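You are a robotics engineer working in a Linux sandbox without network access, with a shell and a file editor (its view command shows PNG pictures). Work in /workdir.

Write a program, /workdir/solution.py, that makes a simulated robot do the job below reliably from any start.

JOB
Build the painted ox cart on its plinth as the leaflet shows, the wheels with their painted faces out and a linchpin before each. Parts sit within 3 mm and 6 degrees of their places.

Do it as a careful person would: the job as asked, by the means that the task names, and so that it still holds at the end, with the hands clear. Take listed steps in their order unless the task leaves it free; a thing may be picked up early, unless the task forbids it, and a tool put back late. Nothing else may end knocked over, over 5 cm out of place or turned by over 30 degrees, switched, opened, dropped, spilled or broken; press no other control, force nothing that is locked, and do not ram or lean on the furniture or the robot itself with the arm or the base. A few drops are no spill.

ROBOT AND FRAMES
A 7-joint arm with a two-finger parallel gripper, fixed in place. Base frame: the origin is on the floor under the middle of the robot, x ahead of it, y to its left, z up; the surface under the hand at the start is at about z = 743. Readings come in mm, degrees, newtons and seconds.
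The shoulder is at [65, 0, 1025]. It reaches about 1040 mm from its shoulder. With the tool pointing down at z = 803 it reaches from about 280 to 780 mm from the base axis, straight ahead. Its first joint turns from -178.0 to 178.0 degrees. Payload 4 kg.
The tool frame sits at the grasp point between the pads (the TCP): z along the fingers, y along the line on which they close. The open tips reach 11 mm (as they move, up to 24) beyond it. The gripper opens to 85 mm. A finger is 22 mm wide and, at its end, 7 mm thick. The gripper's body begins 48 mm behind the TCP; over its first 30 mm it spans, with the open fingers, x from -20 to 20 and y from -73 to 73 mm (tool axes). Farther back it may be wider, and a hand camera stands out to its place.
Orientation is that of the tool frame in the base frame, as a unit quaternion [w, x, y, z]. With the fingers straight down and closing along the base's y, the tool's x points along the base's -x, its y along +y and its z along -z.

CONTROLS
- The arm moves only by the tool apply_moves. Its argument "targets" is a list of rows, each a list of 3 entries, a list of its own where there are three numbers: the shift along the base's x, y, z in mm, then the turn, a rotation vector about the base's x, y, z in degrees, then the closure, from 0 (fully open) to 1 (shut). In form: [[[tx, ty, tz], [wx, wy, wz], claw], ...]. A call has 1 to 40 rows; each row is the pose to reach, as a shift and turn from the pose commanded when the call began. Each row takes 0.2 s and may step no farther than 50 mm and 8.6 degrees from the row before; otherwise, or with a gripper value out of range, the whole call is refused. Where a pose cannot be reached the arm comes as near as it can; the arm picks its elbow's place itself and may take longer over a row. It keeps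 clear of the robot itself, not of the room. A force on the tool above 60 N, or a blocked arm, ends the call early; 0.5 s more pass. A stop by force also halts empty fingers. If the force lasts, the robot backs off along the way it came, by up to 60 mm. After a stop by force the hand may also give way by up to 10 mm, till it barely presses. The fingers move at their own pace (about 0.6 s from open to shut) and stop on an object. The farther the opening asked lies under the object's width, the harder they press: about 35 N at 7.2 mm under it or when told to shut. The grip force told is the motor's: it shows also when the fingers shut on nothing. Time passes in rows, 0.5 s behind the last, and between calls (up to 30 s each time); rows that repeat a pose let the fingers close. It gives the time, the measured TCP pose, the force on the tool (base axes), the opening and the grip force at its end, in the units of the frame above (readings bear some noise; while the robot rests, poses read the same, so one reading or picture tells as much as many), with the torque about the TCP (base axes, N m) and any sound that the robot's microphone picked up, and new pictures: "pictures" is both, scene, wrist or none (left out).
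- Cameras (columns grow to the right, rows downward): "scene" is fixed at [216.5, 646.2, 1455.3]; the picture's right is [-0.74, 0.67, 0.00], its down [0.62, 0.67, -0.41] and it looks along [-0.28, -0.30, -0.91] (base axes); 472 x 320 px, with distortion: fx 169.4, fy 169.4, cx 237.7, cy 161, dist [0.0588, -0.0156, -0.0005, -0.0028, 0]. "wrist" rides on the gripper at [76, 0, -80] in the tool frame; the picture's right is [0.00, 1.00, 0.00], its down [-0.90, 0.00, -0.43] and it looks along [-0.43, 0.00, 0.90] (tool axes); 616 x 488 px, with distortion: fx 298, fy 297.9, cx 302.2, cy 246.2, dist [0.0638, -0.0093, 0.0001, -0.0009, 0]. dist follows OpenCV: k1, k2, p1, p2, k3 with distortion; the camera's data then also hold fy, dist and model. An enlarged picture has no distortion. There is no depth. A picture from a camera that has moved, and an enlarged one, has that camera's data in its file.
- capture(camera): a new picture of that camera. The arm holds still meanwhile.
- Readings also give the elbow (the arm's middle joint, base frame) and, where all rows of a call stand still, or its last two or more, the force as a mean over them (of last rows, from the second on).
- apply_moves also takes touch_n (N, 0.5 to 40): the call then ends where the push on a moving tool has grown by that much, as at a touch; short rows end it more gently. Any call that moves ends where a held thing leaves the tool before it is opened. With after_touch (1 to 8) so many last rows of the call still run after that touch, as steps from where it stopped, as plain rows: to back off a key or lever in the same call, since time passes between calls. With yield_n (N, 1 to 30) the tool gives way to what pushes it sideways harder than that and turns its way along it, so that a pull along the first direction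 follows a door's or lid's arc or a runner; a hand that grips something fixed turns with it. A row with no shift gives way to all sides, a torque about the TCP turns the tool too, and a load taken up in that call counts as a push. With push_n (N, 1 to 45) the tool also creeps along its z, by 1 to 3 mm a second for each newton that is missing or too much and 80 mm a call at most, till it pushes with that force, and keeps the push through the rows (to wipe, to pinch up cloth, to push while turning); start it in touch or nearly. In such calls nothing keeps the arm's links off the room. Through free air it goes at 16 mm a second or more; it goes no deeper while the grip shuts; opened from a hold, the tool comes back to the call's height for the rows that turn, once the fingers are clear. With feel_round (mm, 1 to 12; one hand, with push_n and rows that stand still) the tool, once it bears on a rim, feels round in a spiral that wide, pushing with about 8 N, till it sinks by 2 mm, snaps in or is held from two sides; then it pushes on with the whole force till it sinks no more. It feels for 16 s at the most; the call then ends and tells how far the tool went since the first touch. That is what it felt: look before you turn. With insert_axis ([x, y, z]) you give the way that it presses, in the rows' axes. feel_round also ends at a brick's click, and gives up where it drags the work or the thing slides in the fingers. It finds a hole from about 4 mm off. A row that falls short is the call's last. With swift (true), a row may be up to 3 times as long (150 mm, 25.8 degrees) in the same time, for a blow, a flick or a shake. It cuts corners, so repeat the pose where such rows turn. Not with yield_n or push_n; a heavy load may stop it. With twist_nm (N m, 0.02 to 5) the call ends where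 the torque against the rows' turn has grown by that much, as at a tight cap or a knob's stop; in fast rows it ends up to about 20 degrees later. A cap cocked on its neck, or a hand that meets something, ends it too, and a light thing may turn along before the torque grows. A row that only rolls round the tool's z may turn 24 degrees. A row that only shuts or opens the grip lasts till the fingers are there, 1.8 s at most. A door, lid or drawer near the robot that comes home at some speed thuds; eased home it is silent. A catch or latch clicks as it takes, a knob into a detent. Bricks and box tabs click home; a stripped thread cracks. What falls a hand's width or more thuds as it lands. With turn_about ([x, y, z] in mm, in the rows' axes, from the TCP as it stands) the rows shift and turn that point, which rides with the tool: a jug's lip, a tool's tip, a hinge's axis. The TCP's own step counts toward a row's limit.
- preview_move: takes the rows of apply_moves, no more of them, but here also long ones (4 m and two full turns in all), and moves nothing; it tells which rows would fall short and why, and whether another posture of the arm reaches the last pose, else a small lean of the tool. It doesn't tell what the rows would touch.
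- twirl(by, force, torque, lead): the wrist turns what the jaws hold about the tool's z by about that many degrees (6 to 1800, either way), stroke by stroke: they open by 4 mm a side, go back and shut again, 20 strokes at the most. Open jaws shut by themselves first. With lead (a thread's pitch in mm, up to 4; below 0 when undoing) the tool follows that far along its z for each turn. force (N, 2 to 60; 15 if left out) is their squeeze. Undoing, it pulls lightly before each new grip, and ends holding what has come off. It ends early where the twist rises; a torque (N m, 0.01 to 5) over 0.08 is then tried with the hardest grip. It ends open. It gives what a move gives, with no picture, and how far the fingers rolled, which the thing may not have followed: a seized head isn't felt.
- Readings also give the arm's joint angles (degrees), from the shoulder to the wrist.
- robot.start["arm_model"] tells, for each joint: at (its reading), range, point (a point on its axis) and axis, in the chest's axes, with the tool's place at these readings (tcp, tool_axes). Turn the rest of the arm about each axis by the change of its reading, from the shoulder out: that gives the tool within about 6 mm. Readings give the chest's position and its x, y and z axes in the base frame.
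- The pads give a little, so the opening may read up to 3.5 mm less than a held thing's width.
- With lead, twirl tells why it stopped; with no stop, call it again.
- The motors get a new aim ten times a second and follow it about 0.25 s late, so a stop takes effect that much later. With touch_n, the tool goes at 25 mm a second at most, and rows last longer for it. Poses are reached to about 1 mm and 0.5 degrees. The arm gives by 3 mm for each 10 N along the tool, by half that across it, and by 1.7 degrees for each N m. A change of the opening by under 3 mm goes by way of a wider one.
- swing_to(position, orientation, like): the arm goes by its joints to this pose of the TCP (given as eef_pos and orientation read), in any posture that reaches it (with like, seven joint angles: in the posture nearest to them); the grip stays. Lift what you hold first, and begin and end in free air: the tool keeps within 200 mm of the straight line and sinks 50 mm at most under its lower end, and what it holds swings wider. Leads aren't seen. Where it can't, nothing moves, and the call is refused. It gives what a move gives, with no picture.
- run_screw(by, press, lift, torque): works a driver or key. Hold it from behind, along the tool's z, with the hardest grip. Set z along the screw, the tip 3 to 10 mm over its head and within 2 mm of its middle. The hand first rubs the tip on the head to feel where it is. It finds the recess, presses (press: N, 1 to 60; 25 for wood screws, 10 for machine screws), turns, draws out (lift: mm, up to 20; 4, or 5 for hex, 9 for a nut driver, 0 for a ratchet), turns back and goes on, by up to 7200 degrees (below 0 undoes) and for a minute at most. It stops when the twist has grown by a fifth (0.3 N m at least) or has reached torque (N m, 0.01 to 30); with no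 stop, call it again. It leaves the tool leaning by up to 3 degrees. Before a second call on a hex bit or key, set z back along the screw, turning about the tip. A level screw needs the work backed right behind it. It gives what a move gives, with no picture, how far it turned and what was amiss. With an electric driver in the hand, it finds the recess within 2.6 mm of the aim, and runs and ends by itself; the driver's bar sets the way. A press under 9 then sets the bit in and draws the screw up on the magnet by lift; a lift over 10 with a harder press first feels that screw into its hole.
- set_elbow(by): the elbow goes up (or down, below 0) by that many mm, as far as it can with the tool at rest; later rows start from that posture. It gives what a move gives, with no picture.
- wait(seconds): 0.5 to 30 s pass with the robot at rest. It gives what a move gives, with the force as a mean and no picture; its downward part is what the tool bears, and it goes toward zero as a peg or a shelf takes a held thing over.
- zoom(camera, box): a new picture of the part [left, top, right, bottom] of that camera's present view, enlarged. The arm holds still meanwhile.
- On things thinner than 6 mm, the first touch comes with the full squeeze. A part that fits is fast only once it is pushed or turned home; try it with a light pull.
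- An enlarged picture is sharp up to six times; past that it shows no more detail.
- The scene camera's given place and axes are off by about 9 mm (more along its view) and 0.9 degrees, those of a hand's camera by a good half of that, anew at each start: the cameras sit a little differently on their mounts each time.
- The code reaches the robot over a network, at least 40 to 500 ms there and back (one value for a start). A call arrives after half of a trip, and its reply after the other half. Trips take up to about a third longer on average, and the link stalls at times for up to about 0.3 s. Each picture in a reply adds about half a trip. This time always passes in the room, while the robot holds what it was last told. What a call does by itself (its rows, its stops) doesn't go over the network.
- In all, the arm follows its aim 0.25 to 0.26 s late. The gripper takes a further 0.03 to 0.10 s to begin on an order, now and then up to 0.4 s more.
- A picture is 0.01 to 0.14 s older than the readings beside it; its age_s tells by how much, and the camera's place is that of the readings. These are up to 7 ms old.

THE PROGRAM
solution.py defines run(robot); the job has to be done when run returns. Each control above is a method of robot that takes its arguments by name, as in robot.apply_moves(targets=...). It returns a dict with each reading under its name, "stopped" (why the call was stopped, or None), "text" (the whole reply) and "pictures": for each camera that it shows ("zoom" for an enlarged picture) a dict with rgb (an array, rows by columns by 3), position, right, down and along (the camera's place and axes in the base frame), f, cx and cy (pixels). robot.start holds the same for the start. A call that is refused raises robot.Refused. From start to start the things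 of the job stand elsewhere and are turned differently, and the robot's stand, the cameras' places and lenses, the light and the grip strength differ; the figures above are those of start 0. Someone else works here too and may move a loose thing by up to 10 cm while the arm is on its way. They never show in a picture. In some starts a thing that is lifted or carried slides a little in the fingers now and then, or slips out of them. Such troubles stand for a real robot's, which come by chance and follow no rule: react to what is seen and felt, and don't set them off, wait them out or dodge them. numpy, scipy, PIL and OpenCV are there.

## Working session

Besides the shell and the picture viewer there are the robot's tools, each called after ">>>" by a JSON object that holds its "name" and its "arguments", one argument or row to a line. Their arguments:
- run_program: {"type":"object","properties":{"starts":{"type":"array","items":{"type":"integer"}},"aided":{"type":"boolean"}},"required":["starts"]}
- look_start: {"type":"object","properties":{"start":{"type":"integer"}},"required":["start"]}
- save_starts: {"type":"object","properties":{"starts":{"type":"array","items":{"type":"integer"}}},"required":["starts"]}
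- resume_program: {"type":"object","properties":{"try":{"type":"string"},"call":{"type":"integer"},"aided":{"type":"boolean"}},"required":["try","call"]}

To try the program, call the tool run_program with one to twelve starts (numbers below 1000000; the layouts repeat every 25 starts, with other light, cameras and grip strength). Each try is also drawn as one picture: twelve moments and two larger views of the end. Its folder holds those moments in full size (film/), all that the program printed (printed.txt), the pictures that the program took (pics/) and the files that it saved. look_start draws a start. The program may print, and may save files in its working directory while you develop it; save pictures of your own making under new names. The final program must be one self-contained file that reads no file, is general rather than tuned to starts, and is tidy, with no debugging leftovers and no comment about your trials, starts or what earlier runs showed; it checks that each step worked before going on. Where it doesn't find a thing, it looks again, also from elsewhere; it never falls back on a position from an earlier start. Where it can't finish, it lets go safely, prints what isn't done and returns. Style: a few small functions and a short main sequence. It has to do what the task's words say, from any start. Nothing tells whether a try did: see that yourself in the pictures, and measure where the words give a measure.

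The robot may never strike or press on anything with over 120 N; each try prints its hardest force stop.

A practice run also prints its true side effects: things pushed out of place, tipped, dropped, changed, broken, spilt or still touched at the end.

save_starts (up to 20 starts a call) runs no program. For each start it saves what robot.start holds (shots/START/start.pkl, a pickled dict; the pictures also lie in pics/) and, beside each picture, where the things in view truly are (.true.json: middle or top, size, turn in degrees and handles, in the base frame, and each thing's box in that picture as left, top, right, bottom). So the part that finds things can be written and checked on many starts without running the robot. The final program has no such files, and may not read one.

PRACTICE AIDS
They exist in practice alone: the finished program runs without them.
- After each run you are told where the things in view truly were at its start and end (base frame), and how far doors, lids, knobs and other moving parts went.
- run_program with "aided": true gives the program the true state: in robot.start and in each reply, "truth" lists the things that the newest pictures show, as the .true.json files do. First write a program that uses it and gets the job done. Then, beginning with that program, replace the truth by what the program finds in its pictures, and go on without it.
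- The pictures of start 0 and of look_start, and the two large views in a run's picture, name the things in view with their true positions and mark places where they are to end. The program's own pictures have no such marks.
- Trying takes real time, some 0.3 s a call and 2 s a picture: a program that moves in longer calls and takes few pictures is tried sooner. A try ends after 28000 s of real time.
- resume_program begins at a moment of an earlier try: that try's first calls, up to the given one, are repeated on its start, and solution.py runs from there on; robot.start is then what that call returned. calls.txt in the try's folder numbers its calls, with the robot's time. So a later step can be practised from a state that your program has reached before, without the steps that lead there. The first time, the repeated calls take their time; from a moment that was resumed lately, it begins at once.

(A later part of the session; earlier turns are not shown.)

```bash
cd /workdir; ls; ls src dev; wc -l src/*; cat mk.sh; cat lg.sh
```

```text
__pycache__
dev
e1.py
explib.py
lg.sh
mk.sh
mont.py
montage.py
old
pics
runs
shots
solution.py
src
start0
tab.py
tab2.py
tmp
dev:
b1.py
b2.py
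cal1.py
data.py
eng.py
g1.py
g2.py
g3.py
h1.py
m2.py
m3.py
map.py
n1.py
overlay.py
p1.py
p2.py
p3.py
p4.py
resume.py
s2.pkl
show.py
skip.py
sv.py
t1.py
t2.py
t3.py
t4.py
t5.py
t6.py
t7.py
t8.py
t9.py
tri.py
util.py
v1.py
v2.py
v3.py
x1.pkl
x2.py

src:
10_geom.py
20_shapes.py
30_vision.py
35_search.py
40_arm.py
50_bench.py
60_plan.py
70_build.py
   79 src/10_geom.py
  183 src/20_shapes.py
  197 src/30_vision.py
  130 src/35_search.py
  113 src/40_arm.py
  216 src/50_bench.py
  236 src/60_plan.py
  207 src/70_build.py
 1361 total
#!/bin/bash
cd /workdir; cat src/*.py > solution.py
[ "$1" = final ] || cat dev/overlay.py $1 >> solution.py
python -m py_compile solution.py && wc -l solution.py
#!/bin/bash
# brief log of a run folder
d=$(ls -d /workdir/runs/$1* | head -1); grep -v "search\| \. \|look\|  fit" $d/log.txt | cut -c1-${2:-200}
```

```bash
cd /workdir; cat src/00* src/10* src/20*
```

```text
"""Builds the painted ox cart on its plinth, in the order of the leaflet.

Every thing on the table has a model made of convex solids. The models are found in the wrist
camera's pictures by colour and fitted to the edges; the same models keep the hand clear of things.
Lengths are in mm, angles in degrees, and poses are 4 x 4 matrices.
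"""
import itertools
from functools import cached_property, lru_cache, partial

import cv2
import numpy as np
from scipy.spatial import ConvexHull, cKDTree
from scipy.spatial.transform import Rotation


# ---------------------------------------------------------------- poses

def pose(x=0.0, y=0.0, z=0.0, rx=0.0, ry=0.0, rz=0.0):
    out = np.eye(4)
    out[:3, :3] = Rotation.from_euler("xyz", [rx, ry, rz], degrees=True).as_matrix()
    out[:3, 3] = x, y, z
    return out


def pose_of(position, axes):
    out = np.eye(4)
    out[:3, :3], out[:3, 3] = Rotation.from_matrix(axes).as_matrix(), position
    return out


def motion(shift=(0, 0, 0), turn=(0, 0, 0), about=(0, 0, 0)):
    """A turn (rotation vector) about a point, then a shift."""
    out = np.eye(4)
    out[:3, :3] = Rotation.from_rotvec(turn, degrees=True).as_matrix()
    out[:3, 3] = np.add(shift, about) - out[:3, :3] @ about
    return out


def inv(m):
    return np.linalg.inv(m)


def put(m, points):
    return np.asarray(points, float) @ m[:3, :3].T + m[:3, 3]


def turn_between(a, b):
    """The rotation vector, in base axes, that turns pose a into pose b."""
    return Rotation.from_matrix(b[:3, :3] @ a[:3, :3].T).as_rotvec(degrees=True)


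def raised(tool, by):
    return motion([0, 0, by]) @ tool


def part_way(a, b, share):
    return motion((b - a)[:3, 3] * share, turn_between(a, b) * share, a[:3, 3]) @ a


def between(a, b, count):
    return [part_way(a, b, share) for share in np.linspace(0, 1, count)]


def length(v):
    return np.linalg.norm(v, axis=-1)


def unit(v):
    return v / np.maximum(length(v), 1e-9)[..., None]


def heading(v):
    return np.degrees(np.arctan2(v[1], v[0]))


def wrap(angle):
    return (angle + 180) % 360 - 180


# ---------------------------------------------------------------- models

PAINTS = dict(table=(92, 125, 122), brown=(95, 58, 46), wood=(185, 133, 100), red=(188, 60, 52),
              green=(58, 112, 73), orange=(182, 85, 40), rack=(165, 85, 38), sack=(170, 135, 90),
              yellow=(220, 170, 50), brass=(135, 100, 35), blue=(39, 53, 90), tyre=(61, 55, 56),
              hole=(35, 18, 14), white=(185, 172, 170), hand=(35, 35, 38))
PAINT = {name: i for i, name in enumerate(PAINTS)}


class Shape:
    """A union of convex solids, each given as (paint, corner points)."""

    def __init__(self, *solids):
        self.solids = solids
        planes, edges = [], []
        for paint, corners in solids:
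            hull = ConvexHull(corners)
            planes.append(np.unique(hull.equations.round(5), axis=0))
            normal = hull.equations[:, :3]
            for i, side in np.argwhere(hull.neighbors > np.arange(len(normal))[:, None]):
                j = hull.neighbors[i, side]
                if normal[i] @ normal[j] < 0.9999:
                    a, b = hull.points[np.delete(hull.simplices[i], side)]
                    count = int(length(b - a) / 1.5) + 1
                    along = a + (np.arange(count)[:, None] + 0.5) / count * (b - a)
                    edges.append(np.c_[along, np.tile(np.r_[unit(b - a), normal[i], normal[j], PAINT[paint]],
                                                      (count, 1))])
        self.planes = np.vstack(planes)
        self.first = np.cumsum([0] + [len(p) for p in planes[:-1]])
        self.paints = np.array([PAINT[paint] for paint, _ in solids])
        edges = np.vstack(edges)
        self.points, self.along, self.normal_a, self.normal_b = np.split(edges[:, :12], 4, axis=1)
        self.edge_paints = edges[:, 12].astype(int)
        self.corners = np.vstack([corners for _, corners in solids])
        self.low, self.high = self.corners.min(0), self.corners.max(0)
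        self.middle, self.radius = (self.low + self.high) / 2, length(self.high - self.low) / 2
        self.sparse = self.points[np.unique(self.points // 5, axis=0, return_index=True)[1]]

    def hit(self, origins, rays):
        """How far along each ray the shape is met (inf if not), and the paint there."""
        gap = -(origins @ self.planes[:, :3].T + self.planes[:, 3])
        rate = rays @ self.planes[:, :3].T + 1e-9
        reach = gap / rate
        enter = np.maximum.reduceat(np.where(rate < 0, reach, -np.inf), self.first, axis=1)
        leave = np.minimum.reduceat(np.where(rate > 0, reach, np.inf), self.first, axis=1)
        enter[(enter > leave) | (enter < 0)] = np.inf
        return enter.min(1), self.paints[enter.argmin(1)]

    def distance(self, points, limit):
        """The least distance of these points from the shape (below 0 inside), up to limit."""
        points = points[((points > self.low - limit) & (points < self.high + limit)).all(1)]
        height = points @ self.planes[:, :3].T + self.planes[:, 3]
        return np.maximum.reduceat(height, self.first, axis=1).min(initial=limit)


def box(xs, ys, zs):
    return np.array(list(itertools.product(xs, ys, zs)), float)


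def bar(x, y, zs, at=(0, 0)):
    return box((at[0] - x, at[0] + x), (at[1] - y, at[1] + y), zs)


def rod(profile, at=pose(), sides=20):
    """A solid of revolution about z from (z, radius) pairs."""
    angle = (np.arange(sides) + 0.5) * 2 * np.pi / sides
    return put(at, [(r * np.cos(a), r * np.sin(a), z) for z, r in profile for a in angle])


def plate(outline, half):
    """An outline in x and z, drawn out to both sides along y."""
    return np.array([(x, y, z) for x, z in outline for y in (-half, half)], float)


def mirrored(*solids):
    return [(paint, corners * [side, 1, 1]) for paint, corners in solids for side in (1, -1)]


def hole(radius, *at, **turn):
    return "hole", rod([(-0.05, radius), (0.05, radius)], pose(*at, **turn))


def peg(x, y, foot, top):
    return "wood", rod([(foot, 3), (top - 3, 3), (top, 1.5)], pose(x, y))


def board(half):
    arch = [((half - 6) * t, 49 + 12 * np.cos(t * np.pi / 2)) for t in np.linspace(-1, 1, 13)]
    return Shape(("orange", plate([(-half, 0), (half, 0), (half, 49), (-half, 49)], 2.5)),
                 ("orange", plate(arch, 2.5)))


FOUR = [(1, 1), (1, -1), (-1, 1), (-1, -1)]
SHAPES = {
    # The plinth's frame is the cart's: on the table under the axle, x along the axle, y to the rear.
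    "plinth": Shape(("brown", box((-87.2, 87.2), (-234.2, 79.2), (4, 18))), ("brown", bar(40, 10, (0, 67))),
                    ("brown", bar(8, 8, (0, 87), (0, -210))),
                    peg(-30, 0, 67, 113), peg(30, 0, 67, 113), peg(0, -210, 87, 123)),
    "axle": Shape(("green", bar(58, 10, (0, 20))),
                  *mirrored(("green", box((8.6, 58), (-10, 10), (0, 34))), hole(3.5, 30, 0, 34),
                            ("wood", rod([(58, 6.5), (93, 6.5), (96, 4.5)], pose(z=10, ry=90))),
                            hole(2.8, 84, 0, 16.45))),
    "pole": Shape(("red", bar(8, 147.5, (0, 14))), hole(3.5, 0, -127.5, 14), hole(3.5, 0, -127.5, 0)),
    "bed": Shape(("orange", bar(56, 80, (0, 16))), *mirrored(hole(3.5, 30, 0, 16)),
                 *[("hole", bar(5, 5, (15.95, 16.05), (45 * i, 69 * j))) for i, j in FOUR],
                 *[("sack", np.vstack([bar(20 - a, 24.5 - b, zs, (0, y)) for a, b, zs in
                                       ((0, 5, (16, 45)), (5, 0, (16, 45)), (5, 5, (16, 50)))]))
                   for y in (-25, 25)]),
    # The wheel's x is its axis, from the plain face to the painted one.
    "wheel": Shape(("tyre", rod([(0, 55), (12, 55)], pose(ry=90), 48)),
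                   ("orange", rod([(-0.05, 53.7), (12.05, 53.7)], pose(ry=90), 48)),
                   ("blue", rod([(12, 14), (18, 12)], pose(ry=90))),
                   ("blue", rod([(-0.1, 8), (0, 8)], pose(ry=90)))),
    "linchpin": Shape(("yellow", rod([(0, 5.9), (18.5, 5.9), (20, 4.7)])),
                      ("brass", rod([(-17.7, 0.9), (-15.5, 2.1), (0, 2.1)]))),
    "stake": Shape(("blue", bar(4.5, 4.5, (0, 60))), ("wood", bar(4.5, 4.5, (-14, 0))),
                   ("yellow", rod([(60, 2.5), (63, 4.4), (69, 1.6)], sides=10)),
                   *[("blue", np.vstack([bar(3, 3, (0, 55), (6 * i, 6 * j)), bar(1.4, 1.4, (59,), (6 * i, 6 * j))]))
                     for i, j in FOUR]),
    "long board": board(63.6),
    "short board": board(39.6),
    "yoke": Shape(("yellow", bar(8.6, 8, (6, 22))), hole(3.5, 0, 0, 22), *mirrored(
        ("yellow", plate([(8.6, 0), (20, 0), (25, 8), (25, 23), (8.6, 22)], 8)),
        ("yellow", plate([(25, 8), (42, 12), (42, 24.2), (25, 23)], 8)),
        ("yellow", plate([(42, 12), (57, 8), (57, 21), (42, 24.2)], 8)),
        ("yellow", plate([(57, 8), (62, 0), (72, 0), (73.8, 14), (72, 18), (57, 21)], 8)))),
    "wheel rest": Shape(("rack", bar(27, 54, (0, 24)))),
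    "stake rack": Shape(("rack", bar(72, 48, (0, 25))), hole(3.3, 48, 24, 25), hole(3.3, 48, -24, 25)),
    "board rack": Shape(("rack", bar(78, 85, (0, 17)))),
    "tin": Shape(("red", rod([(0, 37.5), (34, 37.5)], sides=32))),
    "leaflet": Shape(("white", plate([(0, 0), (150, 0), (150, 258)], 211))),
    "mast": Shape(("hand", rod([(740, 35), (1600, 35)], pose(-60, 155), 8))),
}

# What stands together on the table at the start, the one at the bottom first.
WHEEL_IN_REST = [("wheel rest", pose()), ("wheel", pose(-3, 0, 61))]
BOARD_SLOTS = [("short board" if y < 0 else "long board", pose(0, y, 5)) for y in (-66, -22, 22, 66)]
KITS = [[("plinth", pose())], [("axle", pose())], [("pole", pose())], [("bed", pose())], [("yoke", pose())],
        [("board rack", pose()), *BOARD_SLOTS],
        [("stake rack", pose())] + [("stake", pose(24 * i - 24, 24 * j, 25)) for i, j in FOUR],
        WHEEL_IN_REST, WHEEL_IN_REST, [("tin", pose())], [("leaflet", pose())]]
SMALL_KITS = [[("linchpin", pose(z=5.9, ry=90))]] * 2


def tip_reach(width):
    """How far the finger tips reach beyond the TCP at this opening."""
    return np.sqrt(57 ** 2 - (width / 2 - 5.5) ** 2) - 32.7


@lru_cache(None)
def hand_shape(width):
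    """The gripper, and with some margin its camera and the wrist, in the tool's frame."""
    y, tip = width / 2, tip_reach(width)
    finger = [box((-11, 11), (y, y + 7.5), (tip - 38, tip)), box((-10, 10), (y + 7, y + 13), (tip - 44, tip - 6)),
              np.vstack([box((-19, 19), (y, y + 12), (tip - 43,)), box((-19, 19), (6, 22), (-82,))]),
              np.vstack([box((-14, 14), (y + 3, y + 14), (tip - 38,)), box((-14, 14), (y + 28,), (tip - 48,)),
                         box((-14, 14), (20, 61 + width / 7), (-64 - width / 5, -75 - width / 5))])]
    body = [bar(20, 20, (-105, -48)), bar(20, 43, (-105, -66)), rod([(-240, 43), (-98, 43)], sides=10),
            rod([(-360, 60), (-250, 60), (-230, 43)], sides=10), box((-60, -30), (-26, 26), (-126, -79)),
            box((30, 81), (-52, 52), (-168, -133)), box((30, 70), (-12, 12), (-130, -100)),
            plate([(56, -91), (87, -76), (103, -107), (71, -122)], 19)]
    return Shape(*[("hand", c * [1, side, 1]) for c in finger for side in (1, -1)], *[("hand", c) for c in body])


class Thing:
    def __init__(self, name, at, shape=None):
        self.name, self.pose, self.shape = name, at, shape or SHAPES[name]

    @property
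    def middle(self):
        return put(self.pose, self.shape.middle)


def clearance(a, others, limit=12.0):
    """The gap between a thing and the nearest of the others, up to limit."""
    for b in others:
        if length(a.middle - b.middle) < a.shape.radius + b.shape.radius + limit:
            a_in_b = inv(b.pose) @ a.pose
            limit = min(b.shape.distance(put(a_in_b, a.shape.sparse), limit),
                        a.shape.distance(put(inv(a_in_b), b.shape.sparse), limit))
    return limit

cat: 'src/00*': No such file or directory
```

```bash
cd /workdir; cat src/30* src/35*
```

```text
# ---------------------------------------------------------------- seeing

def tint(rgb):
    """Two measures of hue and a weak one of brightness, which shading changes little."""
    total = rgb.sum(-1) + 30
    return np.stack([(rgb[..., 0] - rgb[..., 1]) / total, (rgb[..., 2] - rgb[..., 1]) / total,
                     0.1 * np.log(total)], -1)


TINTS = tint(np.array(list(PAINTS.values()), np.float32))


class Lens:
    """What is learnt about the wrist camera: its true place against the reported one, and its colour cast."""

    def __init__(self):
        self.mount, self.gains = np.eye(4), np.ones(3, np.float32)

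    def balance(self, views):
        """Sets the gains so that the table has its known colour."""
        rgb = np.vstack([view.rgb[::4, ::4].reshape(-1, 3) for view in views])
        table = rgb[length(tint(rgb) - TINTS[PAINT["table"]]) < 0.08]
        self.gains = np.float32(PAINTS["table"] / np.median(table, axis=0))


class View:
    """A picture without distortion, with the things that ride with the camera and block its sight."""

    def __init__(self, picture, lens, riders=()):
        self.lens, self.riders = lens, list(riders)
        self.focal = np.array([picture["f"], picture.get("fy", picture["f"])])
        self.centre = np.array([picture["cx"], picture["cy"]])
        self.reported = pose_of(picture["position"], np.c_[picture["right"], picture["down"], picture["along"]])
        self.rgb = np.ascontiguousarray(picture["rgb"]).astype(np.float32)
        self.size = np.array(self.rgb.shape[1::-1])
        if "dist" in picture:
            matrix, bend = np.r_[np.c_[np.diag(self.focal), self.centre], [[0, 0, 1]]], np.array(picture["dist"], float)
            plain = cv2.getOptimalNewCameraMatrix(matrix, bend, self.size.tolist(), 0)[0]
            self.rgb = cv2.undistort(self.rgb, matrix, bend, None, plain)
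            self.focal, self.centre = plain.diagonal()[:2], plain[:2, 2]

    @property
    def pose(self):
        return self.reported @ self.lens.mount

    @cached_property
    def free(self):
        """A mask, at a quarter of the size, of where no rider blocks the sight."""
        pixels = np.mgrid[0:self.size[0]:4, 0:self.size[1]:4].T
        depth, _ = cast(self.riders, self.pose[:3, 3], self.rays(pixels.reshape(-1, 2)))
        return cv2.erode(np.isinf(depth).reshape(pixels.shape[:2]).astype(np.float32), np.ones((7, 7)))

    def project(self, points):
        local = put(inv(self.pose), points)
        return local[..., :2] / np.maximum(local[..., 2:], 1.0) * self.focal + self.centre

    def rays(self, pixels):
        return unit(np.c_[(pixels - self.centre) / self.focal, np.ones(len(pixels))]) @ self.pose[:3, :3].T

    def shows(self, pixels, margin=2):
        return ((pixels > margin) & (pixels < self.size - 1 - margin)).all(-1)

    def colours(self, pixels):
        return cv2.remap(self.rgb, pixels.astype(np.float32), None, cv2.INTER_LINEAR,
                         borderMode=cv2.BORDER_REPLICATE) * self.lens.gains


def cast(things, origin, rays):
    """For rays from a point: the distance to the first thing met, and its paint."""
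    depth, paint = np.full(len(rays), np.inf), np.full(len(rays), PAINT["table"])
    for thing in things:
        to_middle = thing.middle - origin
        near = np.flatnonzero(to_middle @ to_middle - (rays @ to_middle) ** 2 < thing.shape.radius ** 2)
        if len(near):
            reach, met = thing.shape.hit(put(inv(thing.pose), origin), rays[near] @ thing.pose[:3, :3])
            first = reach < depth[near]
            depth[near[first]], paint[near[first]] = reach[first], met[first]
    return depth, paint


def outline(thing, view, scene):
    """Visible points of a thing's outline, their outward directions in the picture, and the paints on both sides."""
    shape, eye = thing.shape, view.pose[:3, 3]
    sight = shape.points - put(inv(thing.pose), eye)
    rim = np.flatnonzero((sight * shape.normal_a).sum(1) * (sight * shape.normal_b).sum(1) < 0)
    pixels = view.project(put(thing.pose, shape.points[rim]))
    rim, pixels = rim[view.shows(pixels, 4)], pixels[view.shows(pixels, 4)]
    spaced = np.unique(np.c_[pixels // 4, shape.edge_paints[rim]], axis=0, return_index=True)[1]
    rim, pixels = rim[spaced], pixels[spaced]
    points = shape.points[rim]
    normals = unit(view.project(put(thing.pose, points + 0.1 * shape.along[rim])) - pixels)[:, ::-1] * [1, -1]
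    back = np.abs((sight[rim] * shape.normal_a[rim]).sum(1, keepdims=True)) * shape.normal_b[rim]
    back += np.abs((sight[rim] * shape.normal_b[rim]).sum(1, keepdims=True)) * shape.normal_a[rim]
    normals *= np.sign(((view.project(put(thing.pose, points + 0.1 * unit(back))) - pixels) * normals).sum(1))[:, None]
    scene = [thing] + [t for t in [*scene, *view.riders] if t is not thing]
    distance = length(sight[rim])
    ahead, _ = cast(scene, eye, view.rays(pixels + 0.05 * normals))
    behind, outer = cast(scene, eye, view.rays(pixels + 1.5 * normals))
    _, inner = cast(scene, eye, view.rays(pixels - 1.5 * normals))
    keep = (ahead > distance - 0.7) & (inner == shape.edge_paints[rim]) & (outer != PAINT["hand"])
    keep &= (outer != inner) | (behind > distance + 8)
    return points[keep], normals[keep], inner[keep], outer[keep]


def match_edges(view, pixels, normals, inner, outer, span):
    """Looks along each normal for an edge between the expected paints; gives its offset and a weight."""
    steps = np.arange(-span - 3, span + 3.1, 0.5)
    line = pixels[:, None] + steps[:, None] * normals[:, None]
    rgb = sum(view.colours(line + k * normals[:, None, ::-1] * [1, -1]) for k in (-1, 0, 1)) / 3
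    emphasis = np.where(inner[:, None, None] == PAINT["hole"], [0.2, 0.2, 1.3], 1.0)
    tints = tint(rgb) * emphasis
    inside, outside = (tints[:, :-10] + tints[:, 2:-8]) / 2, (tints[:, 8:-2] + tints[:, 10:]) / 2
    change = rgb[:, 7:-3] - rgb[:, 3:-7]
    strength = length(change - 0.6 * change.mean(-1, keepdims=True))
    own, expected = TINTS[inner][:, None] * emphasis, (TINTS[inner] - TINTS[outer])[:, None] * emphasis
    size = length(expected) + 0.02
    as_expected = np.clip(((inside - outside) * expected).sum(-1) / size ** 2, 0, 0.6) / 0.6
    leaves_own = np.clip((length(outside - own) - length(inside - own)) / 0.15, 0, 1)
    score = np.maximum(as_expected, 0.7 * leaves_own) + 0.3 * (inner == outer)[:, None]
    score *= strength / (strength + 8) / (1 + (length(inside - own) / 0.2) ** 4)
    score *= 1 - 0.25 * (steps[5:-5] / span) ** 2
    before, here, after = strength[:, :-2], strength[:, 1:-1], strength[:, 2:]
    score = score[:, 1:-1] * ((here >= before) & (here > after))
    best = np.arange(len(pixels)), score.argmax(1)
    before, here, after = before[best], here[best], after[best]
    offset = steps[6:-6][best[1]] + np.clip(0.25 * (before - after) / (before - 2 * here + after - 1e-6), -0.5, 0.5)
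    return offset, np.where(score[best] > 0.12, score[best], 0)


class Body:
    """Things that move as one in a fit. play is how far they may shift and turn along the axes of frame."""

    def __init__(self, things, play, frame=None):
        self.things, self.play = things, np.array(play, float)
        self.frame = motion(things[0].middle) if frame is None else frame
        self.moved, self.quality, self.seen = np.zeros(6), 0.0, 0

    def move(self, step):
        change = self.frame @ motion(step[:3], step[3:]) @ inv(self.frame)
        self.moved += step
        for thing in self.things:
            thing.pose = change @ thing.pose


def edge_terms(body, view, scene, slack):
    """For each outline point: its paint, its miss in pixels, its weight, and how body and camera change the miss."""
    parts = [(thing, *outline(thing, view, scene)) for thing in body.things]
    points = np.vstack([put(thing.pose, local) for thing, local, *_ in parts])
    if len(points) < 5:
        return np.zeros(0, int), np.zeros(0), np.zeros(0), np.zeros((0, 6)), np.zeros((0, 6))
    normals, inner, outer = (np.concatenate([part[i] for part in parts]) for i in (2, 3, 4))
    local = put(inv(view.pose), points)
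    span = np.clip(round(slack * view.focal[0] / np.median(local[:, 2])), 2, 45)
    offset, weight = match_edges(view, view.project(points), normals, inner, outer, span)
    pull = normals * view.focal / local[:, 2:]
    pull = np.c_[pull, -(pull * local[:, :2]).sum(1) / local[:, 2]]
    in_frame = pull @ view.pose[:3, :3].T @ body.frame[:3, :3]
    lever = put(inv(body.frame), points)
    return (inner, offset, weight, np.c_[in_frame, np.radians(np.cross(lever, in_frame))],
            -np.c_[pull, np.radians(np.cross(local, pull))])


def fit(bodies, views, scene, slacks=(6, 3, 1.5, 0.7), mount_play=0.0):
    """Moves the bodies (and, given play, the camera on its mount) till their outlines lie on the pictures' edges.

    Each slack is how far, in mm, one round looks for the edges. A body's quality is the share of its outline found.
    """
    play = np.concatenate([body.play for body in bodies] + [mount_play * np.array([5, 5, 5, 0.6, 0.6, 0.6])])
    lens, mount_moved = views[0].lens, np.zeros(6)
    for slack in slacks:
        paints, misses, weights, rows, owners, scales = [], [], [], [], [], []
        for (i, body), view in itertools.product(enumerate(bodies), views):
            paint, miss, weight, by_body, by_mount = edge_terms(body, view, scene, slack)
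            row = np.zeros((len(miss), len(play)))
            row[:, 6 * i:6 * i + 6], row[:, -6:] = by_body, by_mount
            paints.append(paint), misses.append(miss), rows.append(row * play), owners.append(np.full(len(miss), i))
            weights.append(weight * min(1.0, 60 / (len(miss) + 1)))
            scales.append(length(by_body[:, :3]))
        paint, miss, weight, owner, scale = map(np.concatenate, (paints, misses, weights, owners, scales))
        rows = np.vstack(rows)
        moved = np.concatenate([body.moved for body in bodies] + [mount_moved]) / np.maximum(play, 1e-9)
        step = np.zeros(len(play))
        for share in (1, 0.7, 0.5, 0.35, 0.25, 0.2, 0.15, 0.15):
            trust = weight / (1 + ((miss - rows @ step) / np.maximum(share * slack * scale, 0.7)) ** 2) ** 2
            step = np.linalg.solve(rows.T * trust @ rows + np.eye(len(play)), rows.T @ (trust * miss) - moved)
        found = (weight > 0) & (np.abs(miss - rows @ step) < np.maximum(1.2, 0.5 * scale))
        step *= play
        for i, body in enumerate(bodies):
            body.move(step[6 * i:6 * i + 6])
            body.seen = (owner == i).sum()
            counts, hits = (np.bincount(paint[owner == i], w, len(PAINTS)) for w in (None, found[owner == i]))
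            body.quality = (hits / np.sqrt(counts + 4)).sum() / max((counts / np.sqrt(counts + 4)).sum(), 3)
        mount_moved += step[-6:]
        lens.mount = lens.mount @ motion(step[-6:-3], step[-3:])
    return bodies[0].quality


def resemblance(tints, paint):
    miss = tints - TINTS[paint]
    return np.exp(np.einsum("...i,...i", miss, miss) / -0.012)


def spread_out(points, count):
    """The indices of so many of the points, as far apart as can be."""
    chosen, gap = [], length(points - points.mean(0))
    for _ in range(count):
        chosen.append(gap.argmax())
        gap = np.minimum(gap if len(chosen) > 1 else np.inf, length(points - points[chosen[-1]]))
    return chosen


def top_view(things):
    """For each paint, spots (x, y, height) that show from above of things on a table at z = 0, or around them."""
    corners = np.vstack([put(thing.pose, thing.shape.corners) for thing in things])
    first, last = corners.min(0)[:2] - 16, corners.max(0)[:2] + 16
    step = max(1.0, length(last - first) / 200)
    x, y = np.meshgrid(np.arange(first[0], last[0], step), np.arange(first[1], last[1], step))
    eye = np.r_[(first + last) / 2, 1e5]
    depth, paint = cast(things, eye, unit(np.c_[x.ravel(), y.ravel(), np.zeros(x.size)] - eye))
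    spots = np.c_[x.ravel(), y.ravel(), 8 * np.round(np.nan_to_num(eye[2] - depth, neginf=0) / 8)]
    covered, low = np.isfinite(depth), spots[:, 2] < 130
    inset, gap, low_gap = (step * cv2.distanceTransform(np.uint8(mask).reshape(x.shape), cv2.DIST_L2, 3).ravel()
                           for mask in (covered, ~covered, ~(covered & low)))
    usable = (inset > min(4, inset.max() / 4)) & low | (gap > 8) & (low_gap < 13)
    by_paint = {one: spots[usable & (paint == one)] for one in set(paint[usable]) - {PAINT["hole"]}}
    return {one: own[spread_out(own[:, :2], int(min(np.sqrt(len(own)) * step, 50)) + 1)]
            for one, own in by_paint.items()}


def expectation(view, things):
    """Two maps at half the picture's size: how far off the known things are, and how well they explain its colours."""
    pixels = np.mgrid[0:view.size[0]:2, 0:view.size[1]:2].T
    coarse = pixels[::2, ::2]
    depth, paint = (cv2.resize(np.float32(one).reshape(coarse.shape[:2]), pixels.shape[1::-1], interpolation=0)
                    for one in cast(things, view.pose[:3, 3], view.rays(coarse.reshape(-1, 2))))
    tints, explained = tint(view.colours(pixels)), np.zeros_like(depth)
    for one in set(np.unique(paint).astype(int)) - {PAINT["table"]}:
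        near = cv2.dilate(np.uint8(paint == one), np.ones((5, 5))) > 0
        explained[near] = np.maximum(explained[near], resemblance(tints[near], one))
    return np.minimum(depth, 1e4), explained


class Overview:
    """Maps of a square of the table: how well the pictures show a paint that is new there, at a height over a cell."""

    def __init__(self, views, centre, half, table, known):
        self.views, self.table, self.cell = views, table, max(2.0, half / 150)
        self.expected = [expectation(view, known) for view in views]
        steps = np.arange(-half, half, self.cell)
        self.grid = np.stack(np.meshgrid(centre[0] + steps, centre[1] + steps, indexing="ij"), -1)
        self.size, self.border = len(steps), int(320 / self.cell)
        self.maps = {}

    def add_level(self, height, paints):
        points = np.dstack([self.grid, np.full((self.size, self.size), self.table + height)])
        likes, frees = [], []
        for view, maps in zip(self.views, self.expected):
            at = np.float32(view.project(points))
            depth, explained = (cv2.remap(one, at / 2, None, cv2.INTER_NEAREST) for one in maps)
            free = cv2.remap(view.free, at / 4, None, cv2.INTER_LINEAR)
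            free[depth < length(points - view.pose[:3, 3]) - 30] = 0
            tints = tint(view.colours(at))
            bare = resemblance(tints, PAINT["table"])
            likes.append([free * np.maximum(bare, explained) if paint == PAINT["table"] else
                          free * np.maximum(resemblance(tints, paint) - explained, 0) * (1 - bare ** 2)
                          for paint in paints])
            frees.append(free)
        for paint, like in zip(paints, np.swapaxes(likes, 0, 1)):
            like = like.max(0) if paint == PAINT["table"] else like.sum(0) / np.maximum(sum(frees), 1)
            self.maps[height, paint] = cv2.GaussianBlur(like + 0.1 * (1 - np.max(frees, 0)), (0, 0), 0.6)

    def scores(self, spots, yaws):
        """For each yaw: the mean, geometric over the paints, of the likeness at the spots when moved to each cell."""
        needed = {(height, paint) for paint, own in spots.items() for height in own[:, 2]}
        for level in {height for height, _ in needed - set(self.maps)}:
            self.add_level(level, [paint for height, paint in needed if height == level])
        padded = {key: np.pad(self.maps[key], self.border) for key in needed}
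        total = np.zeros((len(yaws), self.size, self.size), np.float32)
        for (k, yaw), (paint, own) in itertools.product(enumerate(yaws), spots.items()):
            cells = np.int32(put(pose(rz=yaw), own) / self.cell + self.border + 0.5)
            summed = sum(padded[height, paint][i:i + self.size, j:j + self.size]
                         for (i, j, _), height in zip(cells, own[:, 2]))
            total[k] += np.log(summed / len(own) + 0.03) * len(own) ** 0.5
        return np.exp(total / sum(len(own) ** 0.5 for own in spots.values()))

    def matches(self, things, others):
        """Free places for the things' common origin where the colours agree, the best first, each with its score."""
        yaws, near = np.arange(0, 360, 6), int(20 / self.cell)
        scores = self.scores(top_view(things), yaws)
        for other in others:
            cells = np.int32((put(other.pose, other.shape.corners)[:, :2] - self.grid[0, 0]) / self.cell)
            scores *= cv2.fillConvexPoly(np.ones_like(scores[0]), cv2.convexHull(cells[:, ::-1].copy()), 0)
        for _ in range(40):
            k, i, j = np.unravel_index(scores.argmax(), scores.shape)
            yield scores[k, i, j], pose(*self.grid[i, j], self.table, rz=yaws[k])
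            scores[np.abs(wrap(yaws - yaws[k])) < 50, max(i - near, 0):i + near, max(j - near, 0):j + near] = 0


def search(kit, overview, others):
    """The best place on the table for a kit of (name, pose) among other things: its rating, and the things there."""
    found = []
    for score, place in overview.matches([Thing(*item) for item in kit], others):
        things = [Thing(name, place @ at) for name, at in kit]
        if len(found) == 8 or any(rating ** 2 > score for rating, _ in found):
            break
        if clearance(things[0], others) > -4:
            quality = fit([Body(things, [10, 10, 0, 0, 0, 8])], overview.views, others + things, (12, 6, 3, 2))
            found.append((np.sqrt(quality * score) * (clearance(things[0], others) > -2), things))
    return max(found, key=lambda entry: entry[0], default=(0.0, []))


def plain_side(wheel, views, scene):
    """Above 0 if the pictures show plain wood on the wheel's plain face and paint on the other, below 0 if not."""
    ring = rod([(0, 24), (0, 36), (0, 47)], pose(ry=90))
    vote = 0.0
    for view, side in itertools.product(views, (-1, 1)):
        points, eye = put(wheel.pose, ring + [6 + 6.1 * side, 0, 0]), view.pose[:3, 3]
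        facing, pixels = side * unit(eye - points) @ wheel.pose[:3, 0], view.project(points)
        depth, _ = cast([*scene, *view.riders], eye, unit(points - eye))
        seen = view.shows(pixels) & (facing > 0.2) & (depth > length(points - eye) - 2)
        if seen.sum() > 15:
            tints = tint(view.colours(pixels[None, seen])[0])
            even = (length(tints - np.median(tints, axis=0)) < 0.06).mean()
            vote -= side * (even - 0.7) * facing[seen].sum() / len(ring)
    return vote
```

```bash
cd /workdir; cat src/40* src/50*
```

```text
# ---------------------------------------------------------------- the arm

class Setback(Exception):
    """A step did not go as planned."""


def facing_down(yaw, pitch=0.0):
    """The tool's axes with its x toward yaw; a pitch swings the fingers toward that side."""
    return pose(rz=yaw) @ pose(rx=180) @ pose(ry=pitch)


class Arm:
    """The robot's controls in terms of poses, and a model of the arm with its elbow up."""

    def __init__(self, robot):
        self.robot, self.reading, self.closure = robot, robot.start, 0.0
        self.aim, model = self.pose, robot.start["arm_model"]
        points = np.array(model["point"])
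        self.shoulder = np.r_[points[0, :2], points[1, 2]] + robot.start["chest position"]
        self.links = length(np.array([points[3] - points[1], points[5] - points[3], model["tcp"] - points[5]]))
        self.limits = np.array(model["range"], float) + [8, -8]
        self.limits[3] = 19, self.limits[3, 1] + 4

    @property
    def pose(self):
        turn = Rotation.from_quat(np.roll(self.reading["orientation"], -1))
        return pose_of(self.reading["eef_pos"], turn.as_matrix())

    @property
    def width(self):
        return self.reading["gripper_width"]

    def joints(self, tool):
        upper, fore, hand = self.links
        wrist = tool[:3, 3] - hand * tool[:3, 2] - self.shoulder
        bend = np.arccos(np.clip((wrist @ wrist - upper ** 2 - fore ** 2) / (2 * upper * fore), -1, 1))
        lean = np.arctan2(length(wrist[:2]), wrist[2]) - np.arctan2(fore * np.sin(bend), upper + fore * np.cos(bend))
        rest = (pose(ry=np.degrees(lean + bend), rz=heading(wrist)).T @ tool)[:3, :3]
        roll = wrap(2 * heading(rest[:2, 2])) / 2
        rest = pose(rz=-roll)[:3, :3] @ rest
        return np.array([heading(wrist), np.degrees(lean), 0, np.degrees(bend), -roll,
                         heading(rest[[2, 0], 2]), wrap(heading(rest[1, [1, 0]] * [-1, 1]))])

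    def tool_at(self, joints):
        at = pose(*self.shoulder)
        for roll, bend, link in zip(joints[0:6:2] * [1, -1, -1], joints[1::2], self.links):
            at = at @ pose(ry=bend, rz=roll) @ pose(z=link)
        return at @ pose(rz=180 - joints[6])

    def reaches(self, tool):
        joints = self.joints(tool)
        return ((joints > self.limits[:, 0]) & (joints < self.limits[:, 1])).all()

    def call(self, control, aim, **arguments):
        """Runs a control that is to end at the pose aim; tells why it stopped early, if it did."""
        self.reading = getattr(self.robot, control)(**arguments)
        stop, line = self.reading["stopped"], (aim - self.aim)[:3, 3]
        if stop and "row's line" in stop:
            aim = part_way(self.aim, aim, np.clip(line @ (self.pose - self.aim)[:3, 3] / (line @ line + 1e-9), 0, 1))
        elif stop or length((aim - self.pose)[:3, 3]) > 5 or length(turn_between(aim, self.pose)) > 2:
            aim = self.pose
        self.aim = aim
        return stop

    def follow(self, tools, **options):
        rows = [[(tool - self.aim)[:3, 3].tolist(), turn_between(self.aim, tool).tolist(), self.closure]
                for tool in tools]
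        return self.call("apply_moves", tools[-1], targets=rows, **options)

    def move(self, tool, step=20.0, **options):
        """Goes straight to a pose in rows of about step mm; tells why it stopped early, if it did."""
        count = max(length((tool - self.aim)[:3, 3]) / step, length(turn_between(self.aim, tool)) / 5)
        return self.follow(between(self.aim, tool, min(int(count) + 2, 41))[1:], **options) if count > 0.01 else None

    def go(self, tool, step=20.0):
        """Goes straight to a pose through free air."""
        if self.move(tool, step):
            raise Setback(f"a move was stopped: {self.reading['stopped']}")

    def probe(self, tool, step=3.0, force=4.0):
        """Goes slowly toward a pose; tells whether it touched something first."""
        return bool(self.move(tool, step, touch_n=force))

    def feel_for_hole(self, way):
        """Pushes lightly one way and feels round until what is held sinks in."""
        self.follow([self.aim] * 2, push_n=2.5, feel_round=3, insert_axis=way.tolist())

    def swing(self, tool):
        """Goes to a pose by the joints, in legs that stay near their chords; in rows where a swing is refused."""
        start, end = np.array(self.reading["joint angles"]), self.joints(tool)
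        stops = np.linspace(start, end, int(length((end - start) * [1, 0.7, 0.7, 0.7, 0.6, 0.6, 0.4]) / 70) + 2)
        for first, last in zip(stops, stops[1:]):
            via = self.tool_at(last)
            turn = np.roll(Rotation.from_matrix(via[:3, :3]).as_quat(), 1)
            try:
                self.call("swing_to", via, position=via[:3, 3].tolist(), orientation=turn.tolist(), like=last.tolist())
            except self.robot.Refused:
                path = [self.tool_at(joints) for joints in np.linspace(first, last, 40)]
                self.follow(path if length(last - first) > 60 else path[1::2])
            if self.reading["stopped"]:
                raise Setback(f"a swing was stopped: {self.reading['stopped']}")

    def grip(self, width):
        closure = float(np.clip(1 - width / 85, 0, 1))
        if closure != self.closure:
            self.closure = closure
            self.follow([self.aim] * 2)

    def shifted_to(self, tool, point):
        """The aim that, with no turn, brings a point of the tool's frame where it would be at a pose."""
        return pose_of(put(tool, point) - self.pose[:3, :3] @ point, self.aim[:3, :3])


# ---------------------------------------------------------------- the bench

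TABLE = 743.5
CAMERA = pose_of([77, 0, -82], np.c_[[0, 1, 0], [-0.9023, 0, -0.431], [-0.431, 0, 0.9023]])
MAST = Thing("mast", pose())
SLIDING = [5, 5, 0, 0, 0, 3]
SEATED = [0.5, 0.5, 0, 0, 0, 0.7]
SETTLING = [1.5, 1.5, 1.5, 1, 1, 2]
GRIPPED = [3, 0.4, 3, 0.7, 3, 0.7]
SKEWED = [3, 1.5, 3, 4, 3, 1.5]


def lowest(things):
    return min(put(thing.pose, thing.shape.corners)[:, 2].min() for thing in things)


def highest(things):
    return max((put(thing.pose, thing.shape.corners)[:, 2].max() for thing in things), default=TABLE + 150)


def aimed(point, yaw, pitch, distance):
    """The tool's pose that has the camera look at a point from a distance."""
    camera = facing_down(yaw, pitch) @ CAMERA
    camera[:3, 3] = point - distance * camera[:3, 2]
    return camera @ inv(CAMERA)


class Bench:
    """What is known of the things: they stand in groups that slide as one. The plinth's group is the cart."""

    def __init__(self, robot):
        self.arm, self.lens = Arm(robot), Lens()
        self.table, self.groups, self.area, self.slid = TABLE, [], None, np.zeros(3)
        self.held, self.in_hand, self.held_width = None, None, None

    @property
    def things(self):
        return [thing for group in self.groups for thing in group]

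    @property
    def cart(self):
        return next(group for group in self.groups if group[0].name == "plinth")

    def group_of(self, thing):
        return next(group for group in self.groups if thing in group)

    def set_apart(self, part):
        """Takes a part out of its group."""
        self.groups = [[thing for thing in group if thing is not part] for group in self.groups if group != [part]]

    def free_spot(self):
        """A spot at a handy distance, among the places where things stood at the start, that is far from them now."""
        spots = np.mgrid[-200:900:20, -600:900:20].reshape(2, -1).T
        spots = spots[(spots @ self.area[:, :2].T + self.area[:, 2] < -60).all(1)]
        taken = np.vstack([put(thing.pose, thing.shape.sparse)[:, :2] for thing in self.things])
        room = cKDTree(taken).query(spots)[0]
        far = np.abs(length(spots - self.arm.shoulder[:2]) - 520)
        return np.r_[spots[np.argmax(np.minimum(room, 180) - far ** 2 / 600)], self.table]

    def load(self, tool):
        """The hand and what it holds, with the tool at a pose."""
        hand = Thing("hand", tool, hand_shape(max(round(self.arm.width), 0)))
        return [hand, Thing(self.held.name, tool @ self.in_hand)] if self.held else [hand]

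    def look(self):
        picture = self.arm.robot.capture(camera="wrist")["pictures"]["wrist"]
        return View(picture, self.lens, self.load(self.arm.pose))

    # Moving about.

    def overhead(self, tool, height):
        """The pose above this one where nothing of the load is under a height, moved into reach if need be."""
        tool = raised(tool, max(height - lowest(self.load(tool)), 0))
        outward = unit((tool[:3, 3] - self.arm.shoulder) * [1, 1, 0])
        shifted = (motion(outward * by) @ tool for size in range(0, 200, 10) for by in (-size, size))
        return next(filter(self.arm.reaches, shifted), tool)

    def is_clear(self, tools, gap):
        return all(clearance(rider, [MAST, *self.things], gap) >= gap for tool in tools for rider in self.load(tool))

    def travel(self, goal):
        """Goes to a pose over the tops of the things on the table."""
        arm = self.arm
        ceiling = highest([thing for thing in self.things if thing.name != "leaflet"]) + 20
        for extra in (0, 20, 45, 80, 130, 200):
            up, over = self.overhead(arm.aim, ceiling + extra), self.overhead(goal, ceiling + extra)
            swept = [arm.tool_at(joints) for joints in np.linspace(arm.joints(up), arm.joints(over), 14)]
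            if (min(lowest(self.load(tool)) for tool in swept) > ceiling - 5 and self.is_clear(swept[1:-1], 15)
                    and self.is_clear(between(arm.aim, up, 6)[1:] + between(over, goal, 6), 2)):
                arm.go(up)
                arm.swing(over)
                return arm.go(goal)
        raise Setback("there is no clear way for the hand")

    def views_from(self, tools):
        views = []
        for tool in filter(self.arm.reaches, tools):
            try:
                self.travel(tool)
                views.append(self.look())
            except Setback as setback:
                print(f"A view is left out: {setback}.")
        return views

    # Finding things.

    def wide_views(self, azimuths, radius=560):
        spots = [put(pose(*self.arm.shoulder[:2], rz=azimuth), [radius, 0, TABLE]) for azimuth in azimuths]
        return self.views_from([aimed(spot, azimuth, 25.5, 490) for spot, azimuth in zip(spots, azimuths)])

    def close_views(self, point, stances):
        azimuth = heading(point - self.arm.shoulder)
        return self.views_from([aimed(point, azimuth + yaw, pitch, distance) for yaw, pitch, distance in stances])

    def find_kits(self, views):
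        """Places every kit anew; gives the names of those that were not seen."""
        self.groups, missing = [], []
        for kits in (KITS, SMALL_KITS):
            overview = Overview(views, (420, 150), 700, TABLE, self.things)
            for kit in kits:
                rating, things = search(kit, overview, self.things)
                if rating > 0.25:
                    self.groups.append(things)
                elif kit[0][0] != "tin":
                    missing.append(kit[0][0])
        return missing

    def calibrate(self, views, slacks):
        bodies = [Body(group, [5, 5, 1, 0, 0, 2]) for group in self.groups if group[0].name not in ("tin", "leaflet")]
        fit(bodies, views, self.things, slacks, mount_play=1.0)

    def survey(self):
        """Finds everything on the table, and learns how the camera sits on its mount."""
        views = self.wide_views((78, 50, 22, -6, -34))
        self.lens.balance(views)
        self.find_kits(views)
        if any(group[0].name == "plinth" for group in self.groups):
            views += self.close_views(self.cart[0].middle - [0, 0, 27],
                                      [(90, 0, 280), (0, 0, 240), (-90, 45, 280), (-90, 0, 280)])
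        self.calibrate(views, (14, 8, 4, 2, 1))
        if self.find_kits(views):
            views += self.wide_views((-20, 8, 36, 64, 88), 450)
            if missing := self.find_kits(views):
                raise Setback(f"these were not found: {', '.join(missing)}")
        self.calibrate(views, (3, 1.5, 1))
        self.table = np.median([lowest(group) for group in self.groups if group[0].name in KINDS])
        self.area = ConvexHull(np.vstack([put(t.pose, t.shape.corners)[:, :2] for t in self.things])).equations
        for group in self.groups:
            self.settle(group, views)

    def settle(self, group, views):
        """Sets a group that was just found on the table's top, and a wheel in its rest the right way round."""
        sink = motion([0, 0, self.table - lowest(group)])
        for thing in group:
            thing.pose = sink @ thing.pose
        if group[0].name == "wheel rest" and group[1:] and plain_side(group[1], views, self.things) < 0:
            group[1].pose = group[1].pose @ pose(12, rz=180)

    def find_again(self, group, around):
        """Searches for a group round a point, then on the whole table. A lone part may lie in any of its ways."""
        name, others = group[0].name, [thing for thing in self.things if thing not in group]
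        print(f"Looking for the {name}.")
        kits = [[(thing.name, inv(group[0].pose) @ thing.pose) for thing in group]]
        if len(group) == 1 and name in KINDS:
            kits = [lying_kit(name, turn) for turn in KINDS[name].lying]

        def best_in(centre, half):
            overview = Overview(views, centre, half, self.table, others)
            return max((search(kit, overview, others) for kit in kits), key=lambda entry: entry[0])

        views = self.close_views(np.r_[around[:2], self.table], [(0, 15, 380), (40, 25, 380)])
        rating, found = best_in(around, 280) if views else (0, [])
        if rating < 0.4:
            views += self.wide_views((78, 50, 22, -6, -34))
            rating, found = best_in((420, 150), 700)
        if rating < 0.3:
            raise Setback(f"the {name} was not found")
        for thing, twin in zip(group, found):
            thing.pose = twin.pose
        self.settle(group, views)

    def track(self, group, views):
        """Fits a group to the pictures; tells whether the last of them has it there, or shows too little of it."""
        trial = Body([Thing(thing.name, thing.pose) for thing in group], SLIDING)
        fit([trial], views[-1:], [thing for thing in self.things if thing not in group] + trial.things)
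        if trial.quality < 0.35:
            return trial.seen < 20
        change = trial.things[0].pose @ inv(group[0].pose)
        if length(trial.moved[:2]) > 1.5:
            del views[:-1]
        for thing in group:
            thing.pose = change @ thing.pose
        if views[1:]:
            fit([Body(group, SLIDING)], views, self.things, (2, 1))
        return True

    def track_held(self, view, others=(), play=GRIPPED):
        """Fits the held part to a picture, from where it was and from other guesses; farther off if those fail."""
        tool, part = view.riders[0].pose, view.riders[1]
        pads = pose(z=tip_reach(self.held_width) - 6)

        def attempt(in_hand, handicap=0.0):
            part.pose = tool @ in_hand
            quality = fit([Body([part], play, tool @ pads)], [view], self.things, (4, 2, 1, 0.7))
            return quality - handicap, inv(tool) @ part.pose

        results = [attempt(guess) for guess in (self.in_hand, *others)]
        if max(quality for quality, _ in results) < 0.5:
            slides = [pose(ry=turn) for turn in (-24, -12, 12, 24)] + [pose(x=-7), pose(x=7), pose(z=7)]
            results += [attempt(pads @ slide @ inv(pads) @ self.in_hand, 0.15) for slide in slides]
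        quality, in_hand = max(results, key=lambda result: result[0])
        if quality > 0.3:
            self.in_hand = in_hand
        part.pose = tool @ self.in_hand
```

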